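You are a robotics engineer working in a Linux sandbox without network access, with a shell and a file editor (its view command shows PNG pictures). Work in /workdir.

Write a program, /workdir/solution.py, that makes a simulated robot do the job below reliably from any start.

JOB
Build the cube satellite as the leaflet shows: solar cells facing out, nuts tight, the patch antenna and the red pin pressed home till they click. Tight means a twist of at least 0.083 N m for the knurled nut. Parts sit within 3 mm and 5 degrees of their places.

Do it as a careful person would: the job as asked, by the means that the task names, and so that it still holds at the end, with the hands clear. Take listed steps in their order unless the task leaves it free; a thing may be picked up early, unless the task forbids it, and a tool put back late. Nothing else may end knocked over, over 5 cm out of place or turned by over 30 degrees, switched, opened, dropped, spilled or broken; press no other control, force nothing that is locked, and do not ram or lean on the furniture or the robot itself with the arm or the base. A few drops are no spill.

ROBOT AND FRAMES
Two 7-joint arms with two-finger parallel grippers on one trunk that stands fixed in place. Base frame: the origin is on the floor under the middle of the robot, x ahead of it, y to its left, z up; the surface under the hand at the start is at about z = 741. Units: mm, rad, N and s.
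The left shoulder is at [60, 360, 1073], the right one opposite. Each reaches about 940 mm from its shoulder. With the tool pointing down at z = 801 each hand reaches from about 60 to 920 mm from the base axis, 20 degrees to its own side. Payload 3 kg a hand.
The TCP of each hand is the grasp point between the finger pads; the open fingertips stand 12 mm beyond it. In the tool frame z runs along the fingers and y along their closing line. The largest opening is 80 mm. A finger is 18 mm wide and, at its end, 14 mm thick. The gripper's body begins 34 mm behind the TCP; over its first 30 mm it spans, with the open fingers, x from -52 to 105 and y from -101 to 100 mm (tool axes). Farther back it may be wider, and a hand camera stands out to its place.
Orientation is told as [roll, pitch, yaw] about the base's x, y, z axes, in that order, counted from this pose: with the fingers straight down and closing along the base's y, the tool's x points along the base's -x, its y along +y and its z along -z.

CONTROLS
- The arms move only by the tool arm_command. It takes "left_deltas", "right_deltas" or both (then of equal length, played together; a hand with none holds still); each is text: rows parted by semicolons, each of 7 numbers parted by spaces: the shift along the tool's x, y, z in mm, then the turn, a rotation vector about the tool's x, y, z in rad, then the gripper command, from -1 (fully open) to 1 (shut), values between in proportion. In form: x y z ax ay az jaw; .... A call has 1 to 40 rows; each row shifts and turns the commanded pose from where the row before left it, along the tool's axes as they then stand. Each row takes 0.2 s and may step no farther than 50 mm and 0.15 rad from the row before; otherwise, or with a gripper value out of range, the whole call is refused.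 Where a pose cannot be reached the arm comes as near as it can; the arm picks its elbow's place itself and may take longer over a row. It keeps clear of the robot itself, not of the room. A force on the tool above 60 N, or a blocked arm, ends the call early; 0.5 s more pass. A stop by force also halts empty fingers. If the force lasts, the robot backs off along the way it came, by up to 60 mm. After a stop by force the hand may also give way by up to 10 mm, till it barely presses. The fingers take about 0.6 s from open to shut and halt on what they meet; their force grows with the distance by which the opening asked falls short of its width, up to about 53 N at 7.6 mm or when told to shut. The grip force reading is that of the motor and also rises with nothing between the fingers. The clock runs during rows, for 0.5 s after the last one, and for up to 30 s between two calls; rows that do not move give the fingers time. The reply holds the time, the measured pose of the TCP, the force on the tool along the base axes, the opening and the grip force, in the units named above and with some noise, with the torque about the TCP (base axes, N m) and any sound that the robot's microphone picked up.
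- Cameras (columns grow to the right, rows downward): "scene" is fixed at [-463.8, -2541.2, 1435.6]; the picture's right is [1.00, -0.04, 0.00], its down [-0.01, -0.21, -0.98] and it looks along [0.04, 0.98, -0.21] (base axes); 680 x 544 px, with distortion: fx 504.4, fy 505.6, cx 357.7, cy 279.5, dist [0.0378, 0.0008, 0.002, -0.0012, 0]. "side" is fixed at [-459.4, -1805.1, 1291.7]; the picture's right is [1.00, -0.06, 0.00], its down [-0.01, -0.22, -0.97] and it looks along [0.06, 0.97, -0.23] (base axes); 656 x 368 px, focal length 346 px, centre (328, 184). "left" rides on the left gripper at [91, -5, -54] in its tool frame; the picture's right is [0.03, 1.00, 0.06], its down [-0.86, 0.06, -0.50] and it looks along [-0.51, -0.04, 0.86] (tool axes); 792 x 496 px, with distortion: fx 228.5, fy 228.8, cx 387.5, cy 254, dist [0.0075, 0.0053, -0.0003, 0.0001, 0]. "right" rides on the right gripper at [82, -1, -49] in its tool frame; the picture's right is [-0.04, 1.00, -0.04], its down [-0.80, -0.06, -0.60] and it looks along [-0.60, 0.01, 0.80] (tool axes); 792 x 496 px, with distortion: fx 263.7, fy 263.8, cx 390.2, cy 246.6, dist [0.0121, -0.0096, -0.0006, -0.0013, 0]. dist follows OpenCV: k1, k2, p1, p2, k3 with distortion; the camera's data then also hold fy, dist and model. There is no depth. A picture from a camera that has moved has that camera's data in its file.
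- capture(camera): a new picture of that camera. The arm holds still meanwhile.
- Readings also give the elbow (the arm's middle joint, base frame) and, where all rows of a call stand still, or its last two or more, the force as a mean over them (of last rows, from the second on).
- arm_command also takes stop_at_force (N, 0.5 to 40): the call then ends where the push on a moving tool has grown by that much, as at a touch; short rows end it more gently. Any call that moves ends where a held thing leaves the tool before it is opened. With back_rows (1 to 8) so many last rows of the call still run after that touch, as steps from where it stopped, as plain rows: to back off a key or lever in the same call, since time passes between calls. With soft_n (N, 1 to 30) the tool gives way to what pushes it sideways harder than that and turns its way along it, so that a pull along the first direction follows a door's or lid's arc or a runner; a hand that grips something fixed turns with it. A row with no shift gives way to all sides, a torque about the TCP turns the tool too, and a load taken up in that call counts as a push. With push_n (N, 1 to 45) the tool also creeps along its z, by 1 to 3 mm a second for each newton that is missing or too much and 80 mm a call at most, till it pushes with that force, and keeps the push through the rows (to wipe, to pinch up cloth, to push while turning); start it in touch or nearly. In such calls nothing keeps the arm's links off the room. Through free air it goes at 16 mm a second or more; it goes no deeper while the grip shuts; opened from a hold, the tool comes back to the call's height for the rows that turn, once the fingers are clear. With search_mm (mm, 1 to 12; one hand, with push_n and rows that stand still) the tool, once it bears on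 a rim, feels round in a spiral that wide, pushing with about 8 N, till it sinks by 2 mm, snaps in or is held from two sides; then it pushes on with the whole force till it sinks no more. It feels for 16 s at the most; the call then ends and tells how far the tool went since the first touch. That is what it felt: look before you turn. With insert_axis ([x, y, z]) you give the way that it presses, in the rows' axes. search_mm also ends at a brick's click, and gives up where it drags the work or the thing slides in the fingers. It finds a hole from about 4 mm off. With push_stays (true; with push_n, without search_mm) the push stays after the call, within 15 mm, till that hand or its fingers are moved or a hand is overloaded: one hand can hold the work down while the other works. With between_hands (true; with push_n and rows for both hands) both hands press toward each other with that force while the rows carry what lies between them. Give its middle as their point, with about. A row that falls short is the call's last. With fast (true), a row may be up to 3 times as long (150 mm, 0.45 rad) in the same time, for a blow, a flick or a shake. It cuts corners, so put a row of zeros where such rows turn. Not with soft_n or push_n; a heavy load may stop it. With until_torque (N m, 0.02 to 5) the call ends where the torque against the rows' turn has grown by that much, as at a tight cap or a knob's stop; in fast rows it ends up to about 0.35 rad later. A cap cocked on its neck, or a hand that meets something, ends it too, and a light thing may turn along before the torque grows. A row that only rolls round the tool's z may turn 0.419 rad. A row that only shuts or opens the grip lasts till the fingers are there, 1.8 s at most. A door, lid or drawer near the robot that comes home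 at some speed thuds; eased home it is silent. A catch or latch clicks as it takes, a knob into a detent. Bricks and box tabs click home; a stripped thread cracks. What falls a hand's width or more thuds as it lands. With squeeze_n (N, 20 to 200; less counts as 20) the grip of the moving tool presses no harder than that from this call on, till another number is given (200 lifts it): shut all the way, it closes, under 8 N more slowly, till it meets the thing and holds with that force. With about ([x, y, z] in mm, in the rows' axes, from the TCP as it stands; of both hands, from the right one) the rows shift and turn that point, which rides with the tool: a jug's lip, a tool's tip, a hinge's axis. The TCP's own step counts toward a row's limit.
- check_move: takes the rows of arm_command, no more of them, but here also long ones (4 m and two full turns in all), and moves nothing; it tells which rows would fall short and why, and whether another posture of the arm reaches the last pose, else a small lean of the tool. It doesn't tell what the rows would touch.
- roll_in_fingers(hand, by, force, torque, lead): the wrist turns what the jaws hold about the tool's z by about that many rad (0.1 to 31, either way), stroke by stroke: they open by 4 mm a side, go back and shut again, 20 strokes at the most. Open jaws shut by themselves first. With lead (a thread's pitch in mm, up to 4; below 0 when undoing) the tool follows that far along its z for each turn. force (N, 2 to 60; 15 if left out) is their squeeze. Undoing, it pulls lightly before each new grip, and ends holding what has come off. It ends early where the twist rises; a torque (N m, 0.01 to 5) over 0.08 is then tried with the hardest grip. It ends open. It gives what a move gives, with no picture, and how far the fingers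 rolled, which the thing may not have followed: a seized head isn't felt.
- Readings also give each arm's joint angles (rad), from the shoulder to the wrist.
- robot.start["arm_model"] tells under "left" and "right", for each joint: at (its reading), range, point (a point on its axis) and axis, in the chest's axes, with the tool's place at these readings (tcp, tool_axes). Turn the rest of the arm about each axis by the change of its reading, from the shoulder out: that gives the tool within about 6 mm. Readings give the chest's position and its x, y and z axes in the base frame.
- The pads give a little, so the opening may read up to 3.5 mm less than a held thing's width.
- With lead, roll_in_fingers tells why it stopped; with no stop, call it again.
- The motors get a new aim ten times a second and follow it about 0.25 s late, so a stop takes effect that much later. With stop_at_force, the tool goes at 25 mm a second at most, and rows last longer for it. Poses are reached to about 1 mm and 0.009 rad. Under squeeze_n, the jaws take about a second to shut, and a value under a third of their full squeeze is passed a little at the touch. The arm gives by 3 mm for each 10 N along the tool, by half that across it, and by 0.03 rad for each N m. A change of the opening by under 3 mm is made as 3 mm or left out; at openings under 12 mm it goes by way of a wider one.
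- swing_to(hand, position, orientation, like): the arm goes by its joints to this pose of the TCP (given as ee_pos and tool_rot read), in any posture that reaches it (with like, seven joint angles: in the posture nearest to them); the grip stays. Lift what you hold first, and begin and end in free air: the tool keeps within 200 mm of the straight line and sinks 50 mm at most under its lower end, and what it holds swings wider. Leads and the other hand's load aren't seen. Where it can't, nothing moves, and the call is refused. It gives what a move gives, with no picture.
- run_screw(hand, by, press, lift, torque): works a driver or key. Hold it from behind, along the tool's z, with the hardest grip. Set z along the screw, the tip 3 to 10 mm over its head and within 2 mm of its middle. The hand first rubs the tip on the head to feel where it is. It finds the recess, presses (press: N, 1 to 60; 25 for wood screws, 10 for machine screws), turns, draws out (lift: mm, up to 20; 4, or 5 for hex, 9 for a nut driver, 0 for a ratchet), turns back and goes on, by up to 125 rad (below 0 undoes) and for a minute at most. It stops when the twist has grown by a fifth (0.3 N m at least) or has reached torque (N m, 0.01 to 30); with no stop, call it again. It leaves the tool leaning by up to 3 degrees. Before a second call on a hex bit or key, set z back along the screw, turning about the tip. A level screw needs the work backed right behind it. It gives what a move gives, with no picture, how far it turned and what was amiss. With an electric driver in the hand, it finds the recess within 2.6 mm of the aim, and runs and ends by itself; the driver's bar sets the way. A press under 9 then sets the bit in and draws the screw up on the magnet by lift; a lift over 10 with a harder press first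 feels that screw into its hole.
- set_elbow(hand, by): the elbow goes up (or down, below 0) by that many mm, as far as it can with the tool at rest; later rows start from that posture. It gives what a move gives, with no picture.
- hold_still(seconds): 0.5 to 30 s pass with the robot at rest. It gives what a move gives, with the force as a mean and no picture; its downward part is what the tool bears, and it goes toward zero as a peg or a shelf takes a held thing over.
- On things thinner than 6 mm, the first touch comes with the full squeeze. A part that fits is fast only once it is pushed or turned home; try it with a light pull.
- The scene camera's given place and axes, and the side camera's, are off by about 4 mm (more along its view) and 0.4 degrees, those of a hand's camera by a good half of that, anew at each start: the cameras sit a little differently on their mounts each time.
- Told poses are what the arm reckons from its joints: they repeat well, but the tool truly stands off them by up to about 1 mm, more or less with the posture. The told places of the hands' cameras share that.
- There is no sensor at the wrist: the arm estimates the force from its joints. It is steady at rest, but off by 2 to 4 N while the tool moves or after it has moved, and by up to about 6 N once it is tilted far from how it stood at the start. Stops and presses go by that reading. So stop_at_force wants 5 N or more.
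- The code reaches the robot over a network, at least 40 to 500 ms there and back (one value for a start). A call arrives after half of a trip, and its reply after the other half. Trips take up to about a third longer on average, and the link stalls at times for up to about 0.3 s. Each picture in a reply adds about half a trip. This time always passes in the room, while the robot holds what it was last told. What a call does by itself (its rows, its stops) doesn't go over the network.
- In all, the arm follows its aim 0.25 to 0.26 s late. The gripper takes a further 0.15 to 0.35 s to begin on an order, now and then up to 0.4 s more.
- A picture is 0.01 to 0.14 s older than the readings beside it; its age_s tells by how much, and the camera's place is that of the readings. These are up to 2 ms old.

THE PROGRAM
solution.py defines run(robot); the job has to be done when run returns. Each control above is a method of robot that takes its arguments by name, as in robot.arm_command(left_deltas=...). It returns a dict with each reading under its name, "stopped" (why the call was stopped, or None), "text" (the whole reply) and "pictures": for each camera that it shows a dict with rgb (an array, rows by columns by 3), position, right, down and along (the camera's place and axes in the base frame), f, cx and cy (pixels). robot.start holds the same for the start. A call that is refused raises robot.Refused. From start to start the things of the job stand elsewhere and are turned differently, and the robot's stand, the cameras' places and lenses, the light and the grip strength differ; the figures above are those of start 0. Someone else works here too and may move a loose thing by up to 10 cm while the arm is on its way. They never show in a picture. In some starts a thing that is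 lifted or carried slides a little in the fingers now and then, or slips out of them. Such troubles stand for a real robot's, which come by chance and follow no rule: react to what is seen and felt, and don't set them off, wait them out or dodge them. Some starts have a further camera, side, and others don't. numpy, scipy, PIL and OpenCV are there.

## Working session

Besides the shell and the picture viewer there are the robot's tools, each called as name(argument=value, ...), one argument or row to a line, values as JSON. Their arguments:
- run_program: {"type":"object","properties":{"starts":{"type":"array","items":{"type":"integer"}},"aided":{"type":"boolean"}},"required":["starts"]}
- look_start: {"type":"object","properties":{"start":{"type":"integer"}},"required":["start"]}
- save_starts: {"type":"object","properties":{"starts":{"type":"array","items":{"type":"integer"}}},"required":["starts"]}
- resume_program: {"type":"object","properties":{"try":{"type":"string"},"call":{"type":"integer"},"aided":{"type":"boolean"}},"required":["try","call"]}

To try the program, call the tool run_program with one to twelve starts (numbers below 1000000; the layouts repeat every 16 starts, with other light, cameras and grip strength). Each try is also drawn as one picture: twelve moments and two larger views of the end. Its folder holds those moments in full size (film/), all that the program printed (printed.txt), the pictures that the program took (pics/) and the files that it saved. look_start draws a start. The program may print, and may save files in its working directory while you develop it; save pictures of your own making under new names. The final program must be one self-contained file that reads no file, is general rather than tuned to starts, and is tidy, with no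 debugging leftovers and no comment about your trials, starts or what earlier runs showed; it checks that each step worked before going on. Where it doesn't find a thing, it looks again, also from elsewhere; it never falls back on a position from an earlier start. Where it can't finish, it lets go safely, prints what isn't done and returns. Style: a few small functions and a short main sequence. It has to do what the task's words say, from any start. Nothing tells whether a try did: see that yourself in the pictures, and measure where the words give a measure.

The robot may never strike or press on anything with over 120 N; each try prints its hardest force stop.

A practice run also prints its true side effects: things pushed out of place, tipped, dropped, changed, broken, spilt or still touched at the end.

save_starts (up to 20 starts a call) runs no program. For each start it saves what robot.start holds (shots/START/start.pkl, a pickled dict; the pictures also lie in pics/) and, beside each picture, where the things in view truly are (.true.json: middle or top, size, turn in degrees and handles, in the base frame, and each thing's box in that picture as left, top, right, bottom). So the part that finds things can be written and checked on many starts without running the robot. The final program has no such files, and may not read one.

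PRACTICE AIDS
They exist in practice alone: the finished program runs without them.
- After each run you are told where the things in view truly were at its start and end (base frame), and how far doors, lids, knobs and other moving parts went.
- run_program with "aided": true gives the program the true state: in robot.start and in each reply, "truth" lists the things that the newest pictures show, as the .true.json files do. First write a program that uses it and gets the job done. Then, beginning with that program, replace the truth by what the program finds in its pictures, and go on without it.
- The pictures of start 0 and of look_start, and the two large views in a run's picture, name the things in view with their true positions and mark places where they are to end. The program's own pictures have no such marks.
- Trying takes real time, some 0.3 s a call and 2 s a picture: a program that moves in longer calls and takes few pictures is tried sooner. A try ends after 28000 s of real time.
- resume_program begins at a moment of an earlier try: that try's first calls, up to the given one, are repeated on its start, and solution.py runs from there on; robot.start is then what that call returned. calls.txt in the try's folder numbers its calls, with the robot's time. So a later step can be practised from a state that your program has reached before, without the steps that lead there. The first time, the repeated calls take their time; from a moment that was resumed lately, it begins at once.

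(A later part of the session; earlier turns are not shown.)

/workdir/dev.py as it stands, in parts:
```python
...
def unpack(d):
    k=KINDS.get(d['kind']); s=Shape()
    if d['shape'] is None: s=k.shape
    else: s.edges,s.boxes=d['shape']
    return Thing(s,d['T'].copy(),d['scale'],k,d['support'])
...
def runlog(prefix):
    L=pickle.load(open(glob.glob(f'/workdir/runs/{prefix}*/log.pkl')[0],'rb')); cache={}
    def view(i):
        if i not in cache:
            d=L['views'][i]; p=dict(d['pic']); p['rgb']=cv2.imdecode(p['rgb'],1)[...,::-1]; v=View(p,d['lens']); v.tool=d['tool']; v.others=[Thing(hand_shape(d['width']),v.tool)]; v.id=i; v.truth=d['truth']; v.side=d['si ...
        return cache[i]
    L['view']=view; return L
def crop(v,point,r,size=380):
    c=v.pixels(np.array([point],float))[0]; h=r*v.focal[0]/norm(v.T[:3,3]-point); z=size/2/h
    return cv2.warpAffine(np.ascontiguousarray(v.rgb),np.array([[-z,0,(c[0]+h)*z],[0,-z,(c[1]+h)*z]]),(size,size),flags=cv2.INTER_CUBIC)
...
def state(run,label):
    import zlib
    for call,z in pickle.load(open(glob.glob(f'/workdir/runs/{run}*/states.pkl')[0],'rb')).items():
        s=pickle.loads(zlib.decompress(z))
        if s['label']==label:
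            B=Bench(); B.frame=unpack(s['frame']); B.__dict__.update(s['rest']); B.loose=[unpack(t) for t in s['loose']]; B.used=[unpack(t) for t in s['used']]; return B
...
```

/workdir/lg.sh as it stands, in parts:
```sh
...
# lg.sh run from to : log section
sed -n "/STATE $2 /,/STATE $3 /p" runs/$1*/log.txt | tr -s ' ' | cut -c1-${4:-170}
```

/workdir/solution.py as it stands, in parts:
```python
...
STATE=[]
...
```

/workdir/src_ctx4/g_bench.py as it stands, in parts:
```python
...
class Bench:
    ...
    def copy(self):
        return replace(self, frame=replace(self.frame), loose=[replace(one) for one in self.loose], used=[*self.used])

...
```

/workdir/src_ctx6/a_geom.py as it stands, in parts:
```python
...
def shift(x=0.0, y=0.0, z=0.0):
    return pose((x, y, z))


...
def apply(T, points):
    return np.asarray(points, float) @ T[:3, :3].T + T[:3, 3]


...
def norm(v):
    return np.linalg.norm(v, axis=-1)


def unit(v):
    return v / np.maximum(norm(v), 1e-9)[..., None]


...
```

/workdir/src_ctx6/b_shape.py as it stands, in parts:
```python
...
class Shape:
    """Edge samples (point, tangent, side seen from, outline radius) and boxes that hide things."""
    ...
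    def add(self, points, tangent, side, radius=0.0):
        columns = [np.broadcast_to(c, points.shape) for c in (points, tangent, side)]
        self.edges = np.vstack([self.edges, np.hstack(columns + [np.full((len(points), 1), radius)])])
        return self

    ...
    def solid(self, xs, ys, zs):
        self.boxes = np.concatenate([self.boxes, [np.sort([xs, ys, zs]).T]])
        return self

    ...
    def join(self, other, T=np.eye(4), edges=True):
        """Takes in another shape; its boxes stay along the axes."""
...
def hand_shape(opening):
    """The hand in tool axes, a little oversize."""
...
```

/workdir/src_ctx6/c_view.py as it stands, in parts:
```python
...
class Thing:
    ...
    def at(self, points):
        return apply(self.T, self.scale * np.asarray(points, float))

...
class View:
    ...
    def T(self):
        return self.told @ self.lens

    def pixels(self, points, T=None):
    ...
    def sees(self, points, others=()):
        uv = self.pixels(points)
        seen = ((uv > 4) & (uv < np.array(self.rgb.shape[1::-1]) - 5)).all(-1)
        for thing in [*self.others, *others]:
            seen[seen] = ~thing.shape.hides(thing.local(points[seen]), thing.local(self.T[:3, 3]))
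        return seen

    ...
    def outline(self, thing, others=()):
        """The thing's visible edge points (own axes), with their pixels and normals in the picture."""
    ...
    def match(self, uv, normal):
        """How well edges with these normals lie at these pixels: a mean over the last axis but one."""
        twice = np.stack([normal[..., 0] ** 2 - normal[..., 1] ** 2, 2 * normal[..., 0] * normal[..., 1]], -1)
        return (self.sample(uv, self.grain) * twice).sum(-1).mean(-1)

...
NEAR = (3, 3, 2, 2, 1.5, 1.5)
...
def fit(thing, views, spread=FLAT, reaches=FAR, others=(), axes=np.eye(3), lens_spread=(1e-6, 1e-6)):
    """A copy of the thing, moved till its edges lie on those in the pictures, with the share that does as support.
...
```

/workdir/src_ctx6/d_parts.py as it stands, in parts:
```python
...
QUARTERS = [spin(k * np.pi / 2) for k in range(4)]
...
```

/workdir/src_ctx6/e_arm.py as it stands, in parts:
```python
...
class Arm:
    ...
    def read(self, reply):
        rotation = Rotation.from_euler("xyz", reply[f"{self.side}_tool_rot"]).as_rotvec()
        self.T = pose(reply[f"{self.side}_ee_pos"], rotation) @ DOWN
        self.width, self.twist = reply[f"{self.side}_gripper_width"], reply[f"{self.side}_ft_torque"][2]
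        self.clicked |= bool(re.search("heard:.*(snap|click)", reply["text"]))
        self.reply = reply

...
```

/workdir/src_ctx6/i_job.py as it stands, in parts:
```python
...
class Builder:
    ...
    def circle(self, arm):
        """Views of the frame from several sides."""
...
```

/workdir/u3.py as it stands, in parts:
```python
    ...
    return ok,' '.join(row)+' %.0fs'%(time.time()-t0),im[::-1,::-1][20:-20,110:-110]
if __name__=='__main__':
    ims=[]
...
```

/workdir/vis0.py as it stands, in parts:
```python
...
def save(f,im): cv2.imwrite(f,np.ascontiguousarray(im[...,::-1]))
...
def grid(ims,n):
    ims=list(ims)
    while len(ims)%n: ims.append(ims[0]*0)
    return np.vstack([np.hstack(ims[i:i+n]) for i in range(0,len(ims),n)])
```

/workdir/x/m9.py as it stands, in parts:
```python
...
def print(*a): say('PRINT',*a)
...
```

View /workdir/runs/029_start45/film.png

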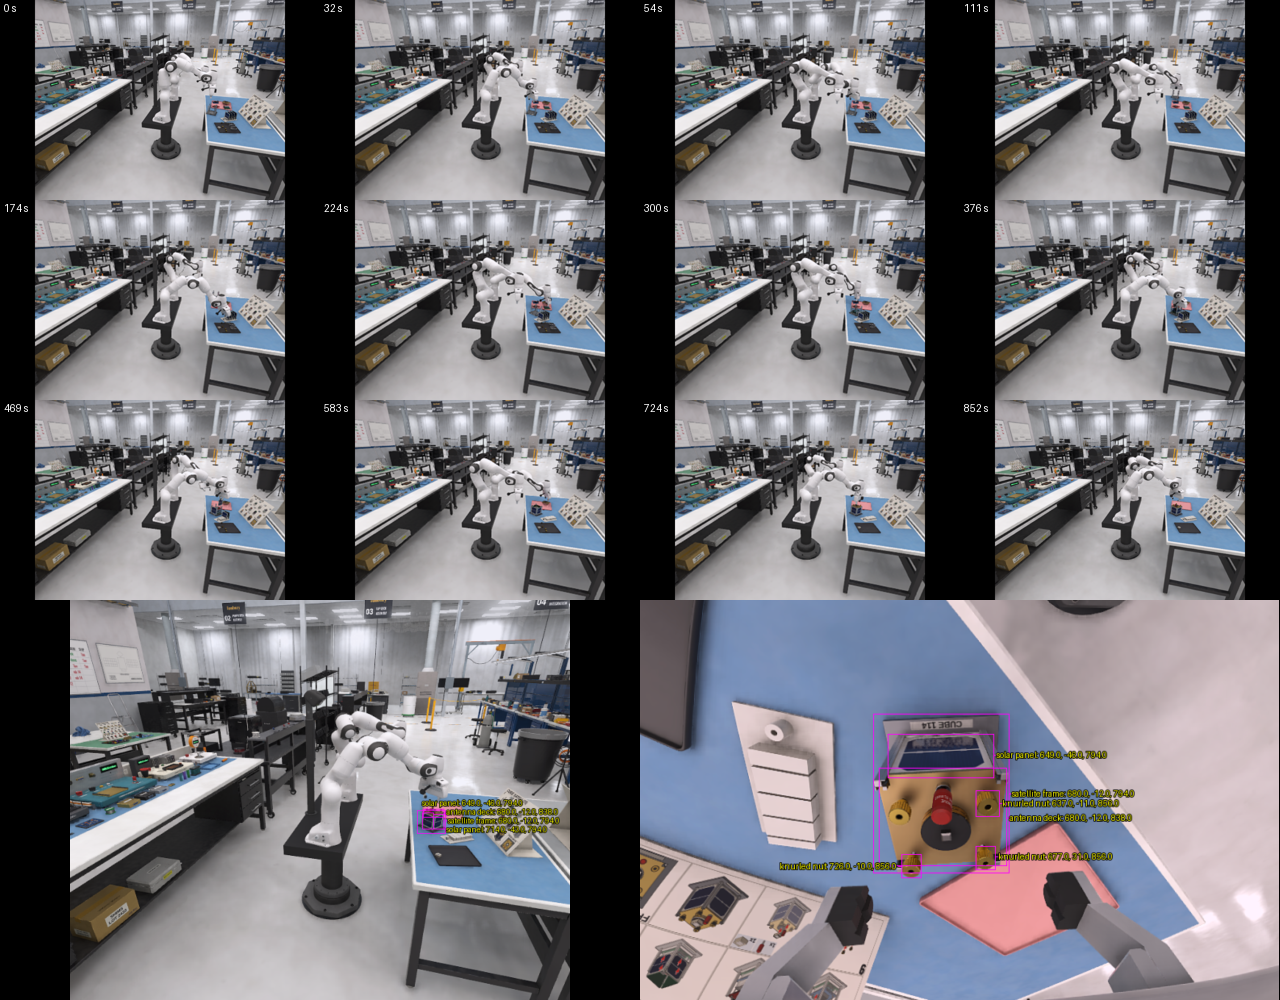

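```bash
cd /workdir && export OMP_NUM_THREADS=1 && cat > w9.py <<'E'
from dev import *
ims=[]
def mark(v,pt,r,pts,size=380):
    im=crop(v,pt,r,size); c=v.pixels(np.array([pt],float))[0]; h=r*v.focal[0]/norm(v.T[:3,3]-pt); z=size/2/h
    for p in v.pixels(pts): cv2.circle(im,(int((c[0]+h-p[0])*z),int((c[1]+h-p[1])*z)),1,(0,255,0),-1)
    return im
L=runlog('029_start41'); B=state('029_start41','step15')
for fi,wi in((404,402),(429,428)):
    f=L['fits'][fi]; t=unpack(f['thing']); fr=unpack(L['fits'][wi]['thing'])
    for k,vi in enumerate(f['views']):
        v=L['view'](vi)
        if k: v.lens=v.lens.copy(); fit(fr,[v],np.full(7,1e-6),lens_spread=(2,0.004))
        pts=np.vstack([t.at(v.outline(t)[0]),fr.at(v.outline(fr)[0])])
        ims.append(mark(v,t.at([15,0,7]),40,pts,500))
for vi in (82,83):
    v=L['view'](vi); ims.append(crop(v,t.at([15,0,7]),40,500))
save('v/t.png',grid(ims[0::2]+ims[1::2],3))
E
python3 w9.py
```

```text
(no output)
```

View /workdir/v/t.png

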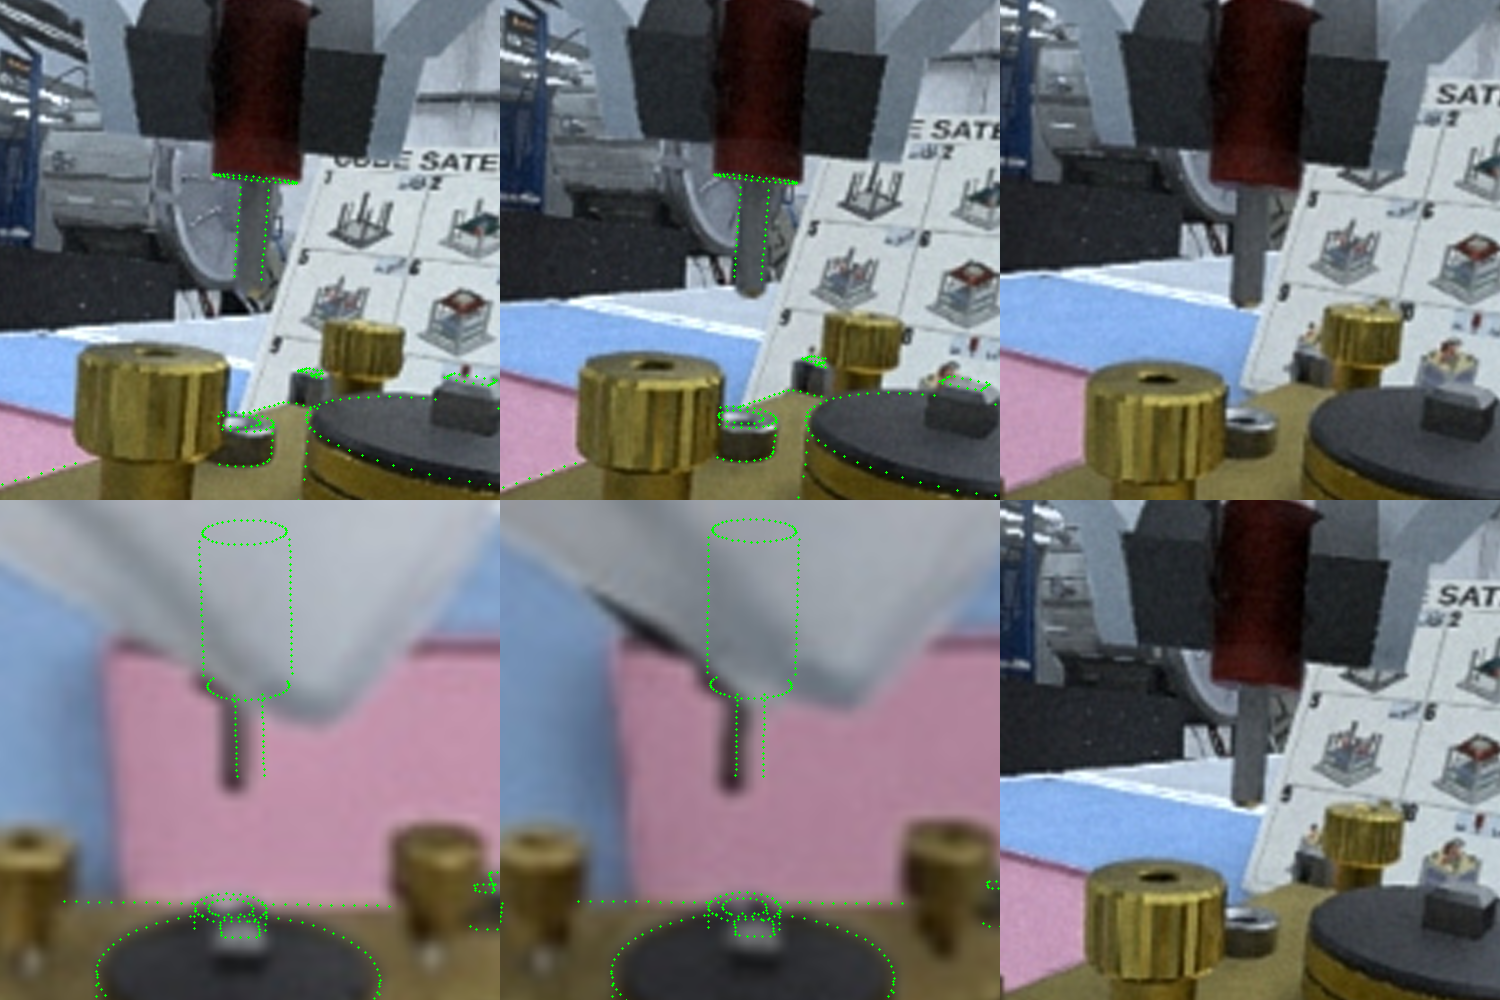

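```bash
cd /workdir && export OMP_NUM_THREADS=1 && cat > w10.py <<'E'
from dev import *
def pair(run,wi):
    L=runlog(run); fr=unpack(L['fits'][wi]['thing']); f=L['fits'][wi+1]; t=unpack(f['given'])
    a,b=[L['view'](i) for i in f['views']]; b.lens=b.lens.copy(); b.others.append(Thing(hand_shape(L['views'][a.id]['width']),a.tool)); fit(fr,[b],np.full(7,1e-6),lens_spread=(2,0.004))
    return L,fr,t,a,b
if __name__=='__main__':
  for run,wi in(('029_start41',402),('029_start41',428),('029_start44',447),('029_start45',505),('029_start40',457),('029_start38',609)):
    L,fr,t,a,b=pair(run,wi); print(run,'points',len(a.outline(t)[0]),len(b.outline(t)[0]),'angle',np.degrees(np.arccos(abs(unit((b.T[:3,3]-t.T[:3,3])*[1,1,0])@a.tool[:3,1]))).round())
    h=unit(a.tool[:3,2]*[1,1,0]); axes=np.array([h,np.cross(Z,h),Z]).T
    print('  scan',' '.join('%d:%.2f'%(d,b.match(*b.outline(replace(t,T=shift(*d*h)@t.T))[1:])) for d in range(-6,7)))
    for d in(-4,-2,0,2,4):
        r=fit(replace(t,T=shift(*d*h)@t.T),[a,b],(3,1,1,.02,.02,.001,1e-5),NEAR,axes=axes)
        print('   ',d,'%.2f'%r.support,(r.at([21,0,7])-t.at([21,0,7]))@axes)
E
python3 w10.py
```

```text
029_start41 points 79 0 angle 33.0Traceback (most recent call last):
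  File "/workdir/w10.py", line 10, in <module>
    print('  scan',' '.join('%d:%.2f'%(d,b.match(*b.outline(replace(t,T=shift(*d*h)@t.T))[1:])) for d in range(-6,7)))
                   ~~~~~~~~^^^^^^^^^^^^^^^^^^^^^^^^^^^^^^^^^^^^^^^^^^^^^^^^^^^^^^^^^^^^^^^^^^^^^^^^^^^^^^^^^^^^^^^^^^
  File "/workdir/w10.py", line 10, in <genexpr>
    print('  scan',' '.join('%d:%.2f'%(d,b.match(*b.outline(replace(t,T=shift(*d*h)@t.T))[1:])) for d in range(-6,7)))
                                         ~~~~~~~^^^^^^^^^^^^^^^^^^^^^^^^^^^^^^^^^^^^^^^^^^^^^^
  File "/workdir/src/c_view.py", line 99, in match
    return (self.sample(uv, self.grain) * twice).sum(-1).mean(-1)
            ~~~~~~~~~~~^^^^^^^^^^^^^^^^
  File "/workdir/src/c_view.py", line 69, in sample
    return cv2.remap(self.image if image is None else image, uv[..., 0], uv[..., 1], cv2.INTER_LINEAR,
           ~~~~~~~~~^^^^^^^^^^^^^^^^^^^^^^^^^^^^^^^^^^^^^^^^^^^^^^^^^^^^^^^^^^^^^^^^^^^^^^^^^^^^^^^^^^
                     borderMode=cv2.BORDER_REPLICATE)
                     ^^^^^^^^^^^^^^^^^^^^^^^^^^^^^^^^
cv2.error: OpenCV(4.12.0) /io/opencv/modules/imgproc/src/imgwarp.cpp:1703: error: (-215:Assertion failed) !_map1.empty() in function 'remap'
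```

```bash
cd /workdir && export OMP_NUM_THREADS=1 && python3 - <<'E'
s=open('w10.py').read()
s=s.replace("L,fr,t,a,b=pair(run,wi);","L,fr,t,a,b=pair(run,wi)\n    if '41' in run: b.others[-1]=Thing(Shape().solid((-40,7),(-15,15),(-8,22)),t.T)\n   ")
open('w10.py','w').write(s)
E
python3 w10.py
```

```text
029_start41 points 79 13 angle 33.0Traceback (most recent call last):
  File "/workdir/w10.py", line 12, in <module>
    print('  scan',' '.join('%d:%.2f'%(d,b.match(*b.outline(replace(t,T=shift(*d*h)@t.T))[1:])) for d in range(-6,7)))
                   ~~~~~~~~^^^^^^^^^^^^^^^^^^^^^^^^^^^^^^^^^^^^^^^^^^^^^^^^^^^^^^^^^^^^^^^^^^^^^^^^^^^^^^^^^^^^^^^^^^
  File "/workdir/w10.py", line 12, in <genexpr>
    print('  scan',' '.join('%d:%.2f'%(d,b.match(*b.outline(replace(t,T=shift(*d*h)@t.T))[1:])) for d in range(-6,7)))
                            ~~~~~~~~~^~~~~~~~~~~~~~~~~~~~~~~~~~~~~~~~~~~~~~~~~~~~~~~~~~~~~~~~~~
TypeError: only length-1 arrays can be converted to Python scalars
```

```bash
cd /workdir && export OMP_NUM_THREADS=1 && python3 - <<'E'
s=open('w10.py').read()
s=s.replace("b.match(*b.outline(replace(t,T=shift(*d*h)@t.T))[1:])","b.match(*[x[None] for x in b.outline(replace(t,T=shift(*d*h)@t.T))[1:]])[0]").replace("(-40,7),(-15,15),(-8,22)","(-40,4.5),(-8,8),(-1,15)")
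open('w10.py','w').write(s)
E
python3 w10.py
```

```text
029_start41 points 79 25 angle 33.0
  scan -6:0.08 -5:0.09 -4:0.13 -3:0.19 -2:0.46 -1:0.63 0:0.66 1:0.59 2:0.47 3:0.40 4:0.34 5:0.16 6:0.08
    -4 0.31 [-5.807 -0.932 -0.298]
    -2 0.62 [-0.379 -0.491 -0.01 ]
    0 0.64 [-0.36  -0.483 -0.082]
    2 0.60 [-0.346 -0.463 -0.391]
    4 0.39 [ 5.13  -0.068  0.426]
029_start41 points 78 25 angle 34.0
  scan -6:0.11 -5:0.16 -4:0.27 -3:0.33 -2:0.59 -1:0.58 0:0.49 1:0.42 2:0.37 3:0.31 4:0.25 5:0.08 6:0.02
    -4 0.51 [-2.959  0.137  0.1  ]
    -2 0.53 [-2.85   0.151  0.07 ]
    0 0.58 [2.212 0.417 0.473]
    2 0.58 [2.235 0.37  0.494]
    4 0.56 [2.149 0.146 0.46 ]
029_start44 points 72 59 angle 12.0
  scan -6:-0.08 -5:-0.02 -4:0.12 -3:0.20 -2:0.24 -1:0.27 0:0.27 1:0.27 2:0.24 3:0.17 4:0.14 5:0.13 6:0.13
    -4 0.39 [-3.543 -0.076 -0.304]
    -2 0.49 [-3.487 -0.024 -0.534]
    0 0.50 [ 0.585 -0.298 -0.337]
    2 0.44 [ 0.626 -0.083 -0.445]
    4 0.48 [3.812 0.461 0.191]
029_start45 points 70 113 angle 48.0
  scan -6:0.09 -5:0.09 -4:0.09 -3:0.10 -2:0.12 -1:0.14 0:0.15 1:0.14 2:0.14 3:0.12 4:0.10 5:0.08 6:0.07
    -4 0.44 [-6.053 -0.127 -0.449]
    -2 0.48 [0.273 0.095 0.079]
    0 0.47 [ 0.508  0.08  -0.05 ]
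    2 0.51 [ 1.147  0.087 -0.044]
    4 0.44 [2.55  0.143 0.055]
029_start40 points 63 55 angle 15.0
  scan -6:0.24 -5:0.23 -4:0.25 -3:0.33 -2:0.39 -1:0.39 0:0.36 1:0.31 2:0.24 3:0.18 4:0.15 5:0.14 6:0.11
    -4 0.47 [-2.334  0.037  0.154]
    -2 0.62 [-0.427  0.014  0.387]
    0 0.59 [-0.083 -0.449  0.043]
    2 0.66 [ 0.09  -0.413 -0.211]
    4 0.42 [ 4.527 -0.045  0.308]
029_start38 points 65 102 angle 14.0
  scan -6:0.02 -5:0.10 -4:0.10 -3:0.07 -2:0.14 -1:0.30 0:0.41 1:0.37 2:0.25 3:0.15 4:0.11 5:0.07 6:-0.00
    -4 0.38 [-4.391 -0.102 -0.5  ]
    -2 0.32 [-2.051 -0.073 -0.235]
    0 0.63 [ 0.155 -0.028  0.124]
    2 0.57 [ 0.599 -0.017 -0.082]
    4 0.36 [ 4.496 -0.01   0.498]
```

```bash
cd /workdir && cat > cs.sh <<'E'
#!/bin/bash
# cs.sh run fromlabel tolabel [width]: compact log section; of a series of like fits only the best
sed -n "/STATE $2 /,/STATE $3 /p" runs/$1*/log.txt | sed -e "s/ arm_//; s/{'stop_at_force': \([0-9]*\)}/sf\1/; s/ Tz [-0-9.]*//; s/stopped in row/row/; s/stops so far.*N//" | tr -s ' ' | grep -v "^#[0-9]* view\|File \|^ *~\|^ *self\|^ *raise" | awk '/^ fit/{split($0,a,"sup "); s=substr(a[2],1,4); if($3!=who && line){print line; line=""; best=0}; who=$3; if(s>=best){best=s; line=$0}; next} {if(line) print line; line=""; best=0; print}' | cut -c1-${4:-150}
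E
chmod +x cs.sh; ./cs.sh 029_start38 step9 step10 | grep -v "watch\| 108[01]\.\| 1079\." | head -90
```

```text
=== STATE step9 call 230 t 546.2 557.4 real 966
#231 r [ 823.8 -169.2 902.6] F [ 0.7 1.3 -1.5] w 79.5 0.1 
 fit 266 follow rack [57] sup 0.86 at [ 743.31 -171.86 750.14] -94.5 moved [ 0.15 -0.09 -0.05] [0. 0. 0.06]
 fit 274 next_panel solar panel [57] sup 0.81 at [ 811.33 -177.15 754.24] -94.4 moved [-0.03 0.43 -0.17] [0.18 0. 0.04]
#233 r [ 811.5 -177.5 885.7] F [-0.1 1.5 -1.3] w 32.2 0.0 
#234 r [ 810.9 -177.2 866.4] F [-0.1 0.1 -2.2] w 12.2 0.1 
#235 r sf10 [ 810.6 -177.5 841.3] F [-0.1 0.4 1.2] w 12.2 0.0 
#236 r {'squeeze_n': 200} [ 810.8 -177.6 841.5] F [0.5 0.6 1.4] w 0.7 39.3 
#237 r [723.5 9.3 968.2] F [-0.1 0. -0.4] w 0.7 39.6 
 fit 282 firm solar panel [58] sup 0.45 at [722.26 8.62 881.33] 77.2 moved [ 0.05 0.81 -0. ] [0.03 0. 0.82]
 fit 284 follow frame [58] sup 0.59 at [681.01 19.15 749.88] -103.6 moved [-0.12 -0.19 0.03] [-0. -0. -0.14]
#239 l [ 502.9 109.9 1018.8] F [-0.1 0.2 1.8] w 79.9 0.0 
 fit 286 firm solar panel [58, 59] sup 0.57 at [722.55 8.54 881.37] 76.7 moved [0.04 0.51 0.03] [ 0.02 -0.07 0.35]
 fit 294 best_slid solar panel [58, 59] sup 0.79 at [721.84 8.97 881.32] 77.5 moved [0.27 1.31 5.98] [ 0.29 -0.28 1.19]
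#242 r [724.6 8.8 956.4] F [ 0.4 1.3 -1.3] w 0.7 39.0 
#243 r sf12 [724.9 8.5 947.2] F [1.1 0.8 0.6] w 0.7 38.9 row 1 (right hand): FORCE
#244 r [724.1 9. 968.6] F [ 1.4 1.2 -1.2] w 0.7 38.9 
 fit 299 firm solar panel [60] sup 0.67 at [723.5 8.62 881.34] 76.7 moved [ 0. 0.16 -0. ] [ 0.14 -0. 0.14]
 fit 300 follow frame [60] sup 0.60 at [681.41 19.06 749.92] -103.5 moved [-0.01 0.4 0.04] [-0. -0. 0.04]
#246 l [ 502.3 109.8 1019.6] F [0.1 0.5 0.3] w 79.9 0.1 
 fit 303 firm solar panel [60, 61] sup 0.78 at [723.49 8.51 881.47] 76.6 moved [-0.12 0.14 0.12] [0.17 0.03 0.07]
 fit 308 best_slid solar panel [60, 61] sup 0.80 at [723.49 8.43 881.69] 76.5 moved [-0.18 0.12 3.34] [ 0.24 0.1 -0.01]
#249 r [724.5 9.2 956.7] F [-0.3 2. -0.5] w 0.7 39.3 
#250 r sf12 [724.9 8.4 947.1] F [-0.2 0.7 0.2] w 0.7 38.8 row 1 (right hand): FORCE
#251 r [724.6 9.5 968.4] F [-0.3 0.7 -1.1] w 0.7 39.1 
 fit 316 firm solar panel [62] sup 0.68 at [723.56 9.04 881.67] 76.6 moved [-0. 0.13 -0. ] [ 0.08 -0. 0.02]
 fit 318 follow frame [62] sup 0.63 at [681.37 19.06 749.99] -103.5 moved [ 0.01 -0.04 0.07] [-0. -0. 0.03]
#253 l [ 502.2 109.5 1019.9] F [0.6 0.9 0.5] w 79.9 0.1 
 fit 320 firm solar panel [62, 63] sup 0.80 at [723.59 9.06 881.76] 76.6 moved [0.03 0.11 0.09] [ 0.09 -0. -0.03]
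 fit 328 best_slid solar panel [62, 63] sup 0.81 at [723.62 9.06 881.79] 76.5 moved [0.05 0.08 6.12] [ 0.15 -0.02 -0.13]
#256 r [724.7 8. 957. ] F [ 0.5 0.9 -1.2] w 0.7 39.0 
#257 r sf12 [725.1 8.3 947.1] F [ 0.3 -0.1 0.1] w 0.7 39.2 row 1 (right hand): FORCE
#258 r [724.9 9. 968.5] F [-0.8 1.6 -0.9] w 0.7 39.2 
 fit 333 firm solar panel [64] sup 0.76 at [724.07 8.54 881.96] 76.5 moved [-0.03 0. -0. ] [ 0.04 -0.01 -0.11]
 fit 335 follow frame [64] sup 0.62 at [681.4 19.09 750.01] -103.5 moved [-0.03 0.02 0.02] [-0. -0. 0.01]
#260 l [ 502.8 109. 1018.7] F [-0.4 0.5 0.4] w 79.9 0.0 
 fit 337 firm solar panel [64, 65] sup 0.83 at [724.06 8.5 881.96] 76.5 moved [-0.07 0. -0.01] [ 0.04 0.02 -0.11]
 fit 345 best_slid solar panel [64, 65] sup 0.84 at [724.07 8.5 881.86] 76.4 moved [-0.06 0.02 5.9 ] [ 0.11 0.01 -0.2 ]
#263 r [724.9 10.3 956.9] F [ 0.4 1. -0.8] w 0.7 39.1 
#264 r sf12 [725.5 10.8 949.2] F [0.2 1.5 0. ] w 0.7 39.0 row 1 (right hand): FORCE
#265 r [724.7 9.1 968.3] F [-1. 0.1 -1.9] w 0.7 39.1 
 fit 350 firm solar panel [66] sup 0.68 at [724.09 8.68 881.35] 76.5 moved [-0.07 0.04 -0. ] [ 0.03 -0.01 -0.03]
 fit 352 follow frame [66] sup 0.61 at [681.28 19.2 750. ] -103.5 moved [-0.08 -0.14 -0.01] [-0. -0. 0.02]
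#267 l [ 502.3 108.9 1020.4] F [-0.2 1.8 0.3] w 79.9 0.1 
 fit 354 firm solar panel [66, 67] sup 0.74 at [724.17 9.04 881.44] 76.4 moved [0.29 0.05 0.09] [ 0.05 0. -0.06]
 fit 359 best_slid solar panel [66, 67] sup 0.78 at [724.15 9.17 881.85] 76.3 moved [0.43 0.09 3.5 ] [ 0.16 -0.21 -0.2 ]
#270 r [723.2 9.3 956. ] F [ 0.5 0.4 -0.6] w 0.7 38.8 
#271 r sf12 [724.2 8.8 947.1] F [ 0. 0.7 -1.2] w 0.7 39.2 row 1 (right hand): FORCE
#272 r [724.9 9.1 969. ] F [ 0.9 1.1 -2. ] w 0.7 39.2 
 fit 367 firm solar panel [68] sup 0.61 at [724.33 8.74 882.42] 76.5 moved [-0.07 -0.07 -0. ] [-0.1 -0.01 0.1 ]
 fit 369 follow frame [68] sup 0.65 at [681.23 19.35 750.04] -103.4 moved [-0.14 -0.09 0.04] [-0. -0. 0.06]
#274 l [ 502.8 109.7 1020.9] F [ 0.4 0.8 -0.3] w 79.9 0.0 
 fit 371 firm solar panel [68, 69] sup 0.71 at [724.28 8.52 882.31] 76.6 moved [-0.3 -0.07 -0.1 ] [-0.11 -0.01 0.13]
 fit 379 best_slid solar panel [68, 69] sup 0.74 at [724.3 8.68 881.97] 76.5 moved [-0.14 -0.07 5.55] [-0.05 -0.25 0.04]
#277 r [726. 9. 957.2] F [ 0.3 1. -0.6] w 0.7 38.8 
#278 r sf12 [726.1 9. 948.8] F [ 1.1 1.4 -1.5] w 0.7 39.4 row 1 (right hand): FORCE
#279 r [724.4 9.3 969.1] F [-0.3 1.3 -2.2] w 0.7 39.0 
PRINT Looking again, as the solar panel does not go in
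#281 l [728.9 403.9 996.4] F [0.6 0.7 2. ] w 79.9 0.2 
#283 l [ 722.7 124.5 1014.4] F [ 0.6 -1. 0.6] w 79.9 0.0 
#286 r [ 715.3 -294.6 991. ] F [ 1.7 1.5 -2. ] w 0.7 39.2 
#288 r [ 687.9 -25.4 1010.9] F [ 1. 1.9 -2.7] w 0.7 39.3 
#290 r [724.6 8. 969.1] F [ 1.1 -0.6 -1.5] w 0.7 39.0 
 fit 384 firm solar panel [74] sup 0.61 at [723.61 6.71 882.38] 76.3 moved [-0.05 -0.11 -0. ] [ 0.03 -0. -0.14]
 fit 386 follow frame [74] sup 0.63 at [681.11 18.92 750.22] -103.5 moved [-0.22 -0.24 -0.04] [-0. -0. -0.03]
#292 l [ 501.3 109. 1019.8] F [ 0.9 1.3 -0.2] w 79.9 0.1 
 fit 388 firm solar panel [74, 75] sup 0.61 at [723.64 6.83 882.4 ] 76.3 moved [ 0.08 -0.11 0.02] [ 0.02 0. -0.12]
 fit 396 best_slid solar panel [74, 75] sup 0.77 at [723.49 6.85 876.53] 76.0 moved [0.07 0.04 0.16] [ 0.33 -0.04 -0.49]
#295 r [723.5 8.7 963.2] F [ 1.4 0.9 -0.3] w 0.7 39.1 
#296 r sf12 [724.8 8.5 953.8] F [ 0. 2.4 -1.3] w 0.7 39.2 row 1 (right hand): FORCE
#297 r [723.8 9. 974.5] F [ 0.5 1.3 -1.6] w 0.7 38.4 
 fit 401 firm solar panel [76] sup 0.76 at [723.61 7.83 882.29] 76.3 moved [-0. -0.02 -0. ] [ 0.13 -0.01 -0.2 ]
 fit 403 follow frame [76] sup 0.63 at [681.46 19.06 750.24] -103.5 moved [-0.22 0.3 0.02] [-0. -0. -0.07]
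#299 l [ 502.3 108.9 1019.1] F [-0.6 2.3 0.4] w 79.9 0.1 
 fit 405 firm solar panel [76, 77] sup 0.85 at [723.57 7.8 882.22] 76.3 moved [-0.04 0.02 -0.08] [ 0.13 -0.06 -0.16]
 fit 413 best_slid solar panel [76, 77] sup 0.86 at [723.58 7.96 881.98] 76.2 moved [0.11 0.04 5.68] [ 0.19 -0.27 -0.22]
#302 r [723.9 8.6 962.8] F [0.6 0.9 0.5] w 0.7 38.9 
#303 r sf12 [724.4 8.4 953.7] F [ 0.5 2.3 -1.5] w 0.7 38.7 row 1 (right hand): FORCE
#304 r [724. 9.2 974.6] F [ 1.3 1.4 -1.3] w 0.7 39.0 
 fit 418 firm solar panel [78] sup 0.80 at [723.58 8.36 881.81] 76.1 moved [ 0.03 0.12 -0.01] [ 0.18 -0.01 -0.22]
 fit 420 follow frame [78] sup 0.60 at [681.53 19.12 750.22] -103.5 moved [-0.07 0.06 -0.02] [ 0. 0. -0.02]
#306 l [ 502.7 109. 1020.6] F [1.6 2. 0.4] w 79.9 0.0 
 fit 422 firm solar panel [78, 79] sup 0.85 at [723.57 8.34 881.82] 76.1 moved [ 0.01 0.13 -0. ] [ 0.19 -0.05 -0.22]
 fit 430 best_slid solar panel [78, 79] sup 0.84 at [723.59 8.46 881.67] 76.0 moved [0.13 0.16 5.85] [ 0.23 -0.2 -0.26]
#309 r [724. 8.1 962.9] F [ 0.5 0.7 -0.6] w 0.7 39.6 
#310 r sf12 [724.3 8.4 954.8] F [-0.2 0.9 0.2] w 0.7 38.6 row 1 (right hand): FORCE
#311 r [724.5 9.5 975.5] F [-0.1 0.4 -2.4] w 0.7 39.3 
 fit 435 firm solar panel [80] sup 0.62 at [724.62 8.48 882.83] 76.8 moved [-0.03 0.03 -0. ] [-0.11 -0. 0.18]
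 fit 437 follow frame [80] sup 0.63 at [681.43 19.07 750.19] -103.5 moved [ 0.07 -0.08 -0.03] [ 0. -0. 0.03]
#313 l [ 503.2 109.2 1019.7] F [-1. 1.7 -1.3] w 79.9 0.2 
```

```bash
cd /workdir && export OMP_NUM_THREADS=1 && cat >> dev.py <<'E'
def mark(v,pt,r,pts,size=380):
    im=crop(v,pt,r,size); c=v.pixels(np.array([pt],float))[0]; h=r*v.focal[0]/norm(v.T[:3,3]-pt); z=size/2/h
    for p in v.pixels(pts): cv2.circle(im,(int((c[0]+h-p[0])*z),int((c[1]+h-p[1])*z)),1,(0,255,0),-1)
    return im
E
cat > w9.py <<'E'
from dev import *
from w10 import pair
ims=[]
for wi in(285,302,336):
    L,fr,t,a,b=pair('029_start38',wi); t=unpack(L['fits'][wi+1]['thing'])
    for v in(a,b):
        pts=np.vstack([t.at(v.outline(t)[0]),fr.at(v.outline(fr)[0])])
        ims.append(mark(v,t.at([0,0,0]),60,pts[:(wi!=302)*9999],500))
save('v/t.png',grid(ims[0::2]+ims[1::2],3))
for q in L['view'](58).truth:
    if 'pan' in q['name'] or 'frame' in q['name']: print('   ',q['name'],q['centre'],q['yaw'],q['tilt'],q['foot_top_z'],q['size'])
print(fr.scale)
E
python3 w9.py
```

```text
    satellite frame [681.0, 19.0, 809.0] -103.0 0 [750.0, 868.0] [120.0, 120.0, 119.0]
    solar panel [638.0, 29.0, 809.0] -103.0 0 [765.0, 852.0] [82.0, 2.0, 87.0]
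    solar panel [671.0, -23.0, 809.0] -14.0 0 [765.0, 852.0] [82.0, 2.0, 87.0]
    solar panel [691.0, 62.0, 809.0] 167.0 0 [765.0, 852.0] [82.0, 2.0, 87.0]
    solar panel [723.0, 9.0, 925.0] 76.0 0 [881.0, 968.0] [82.0, 2.0, 87.0]
    panel rack [743.0, -172.0, 761.0] -94.0 0 [750.0, 773.0] [93.0, 167.0, 23.0]
0.9286062724480687
```

View /workdir/v/t.png

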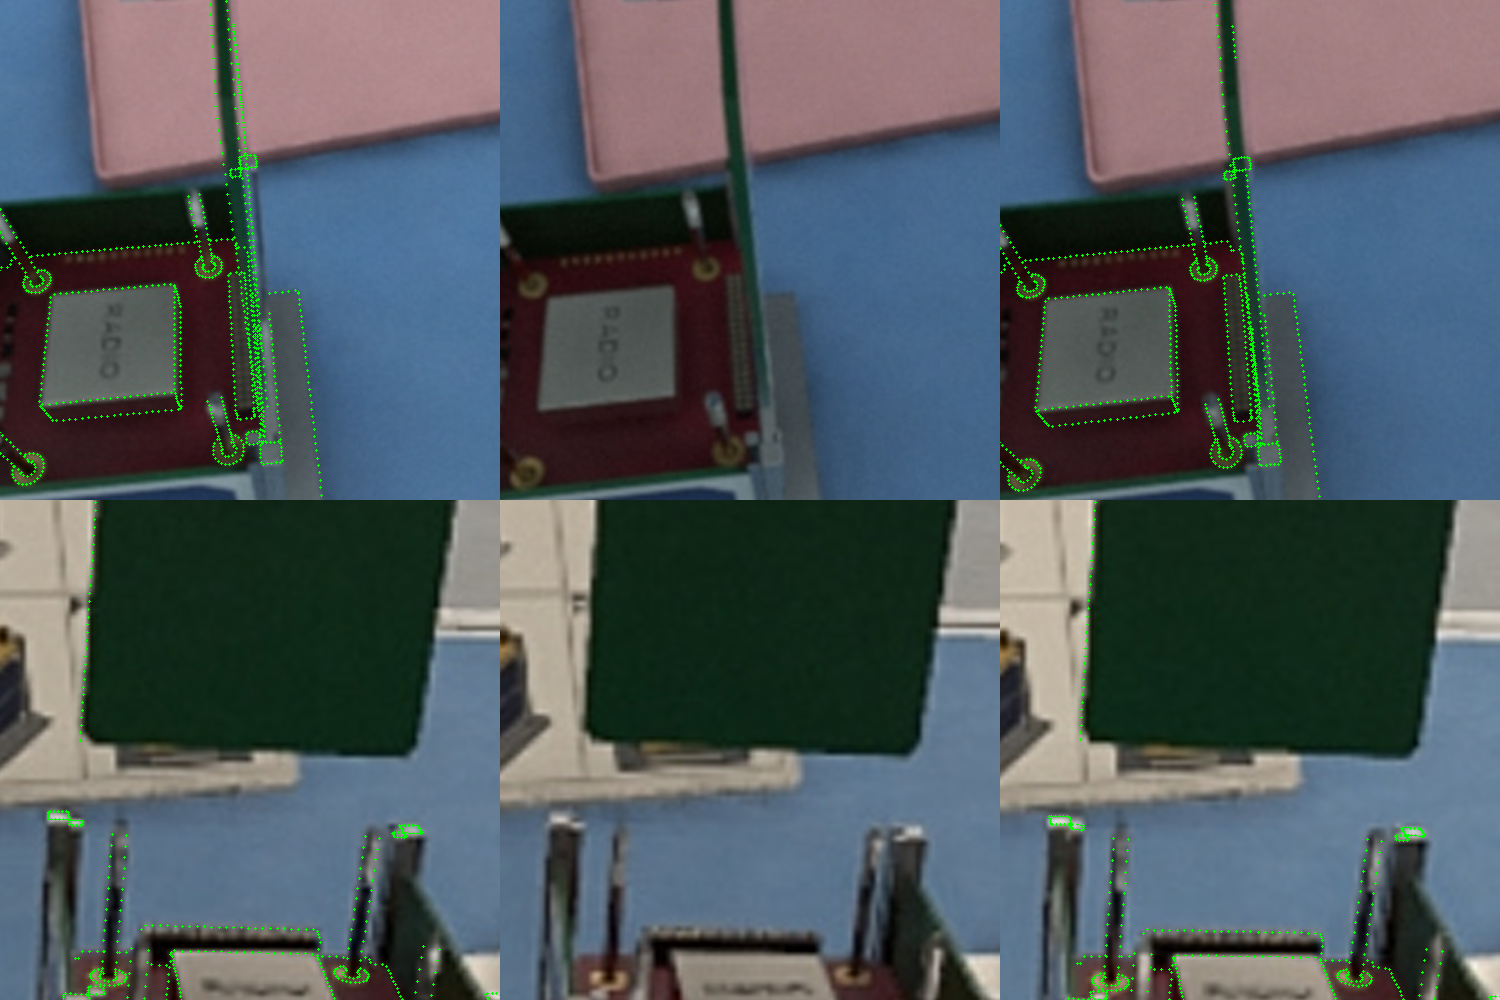

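```bash
cd /workdir && export OMP_NUM_THREADS=1 && cat > w9.py <<'E'
from dev import *
# closest sharp views of rail tops
c=[]
for run in('029_start40','029_start38','029_start45'):
    L=runlog(run)
    seen=set()
    for f in L['fits']:
        if f['who']=='follow' and f['thing']['kind']=='frame' and f['thing']['support']>0.6 and f['views'][0] not in seen:
            seen.add(f['views'][0]); d=L['views'][f['views'][0]]; t=unpack(f['thing'])
            for q in QUARTERS:
                p=t.at(apply(q,[46,46,116])); s=np.array(d['pic']['position'])-p
                c.append((norm(s),run,f['views'][0],p,t,q,unit(s@(t.T@q)[:3,:3])))
c.sort(key=lambda x:x[0]); ims=[]; Ls={}; dirs=[]
for d,run,vi,p,t,q,s in c:
    L=Ls.get(run) or Ls.setdefault(run,runlog(run)); v=L['view'](vi)
    if v.sees(p[None])[0] and all(norm(s-o)>0.25 for o in dirs):
        dirs.append(s); ims.append(crop(v,p,16,380)); print(round(d),run,vi,s)
    if len(ims)==12: break
save('v/t.png',grid(ims,4))
E
python3 w9.py
```

```text
108 029_start45 74 [0.06  0.037 0.998]
110 029_start45 28 [-0.37   0.495  0.786]
111 029_start40 83 [-0.184 -0.127  0.975]
111 029_start40 21 [ 0.126 -0.328  0.936]
113 029_start45 34 [ 0.347 -0.108  0.932]
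113 029_start45 28 [ 0.482 -0.426  0.766]
115 029_start45 40 [-0.122  0.386  0.914]
117 029_start40 58 [-0.405  0.043  0.913]
127 029_start40 89 [0.508 0.118 0.853]
130 029_start40 83 [-0.108 -0.545  0.832]
131 029_start45 69 [-0.576 -0.113  0.81 ]
131 029_start38 94 [0.058 0.593 0.803]
```

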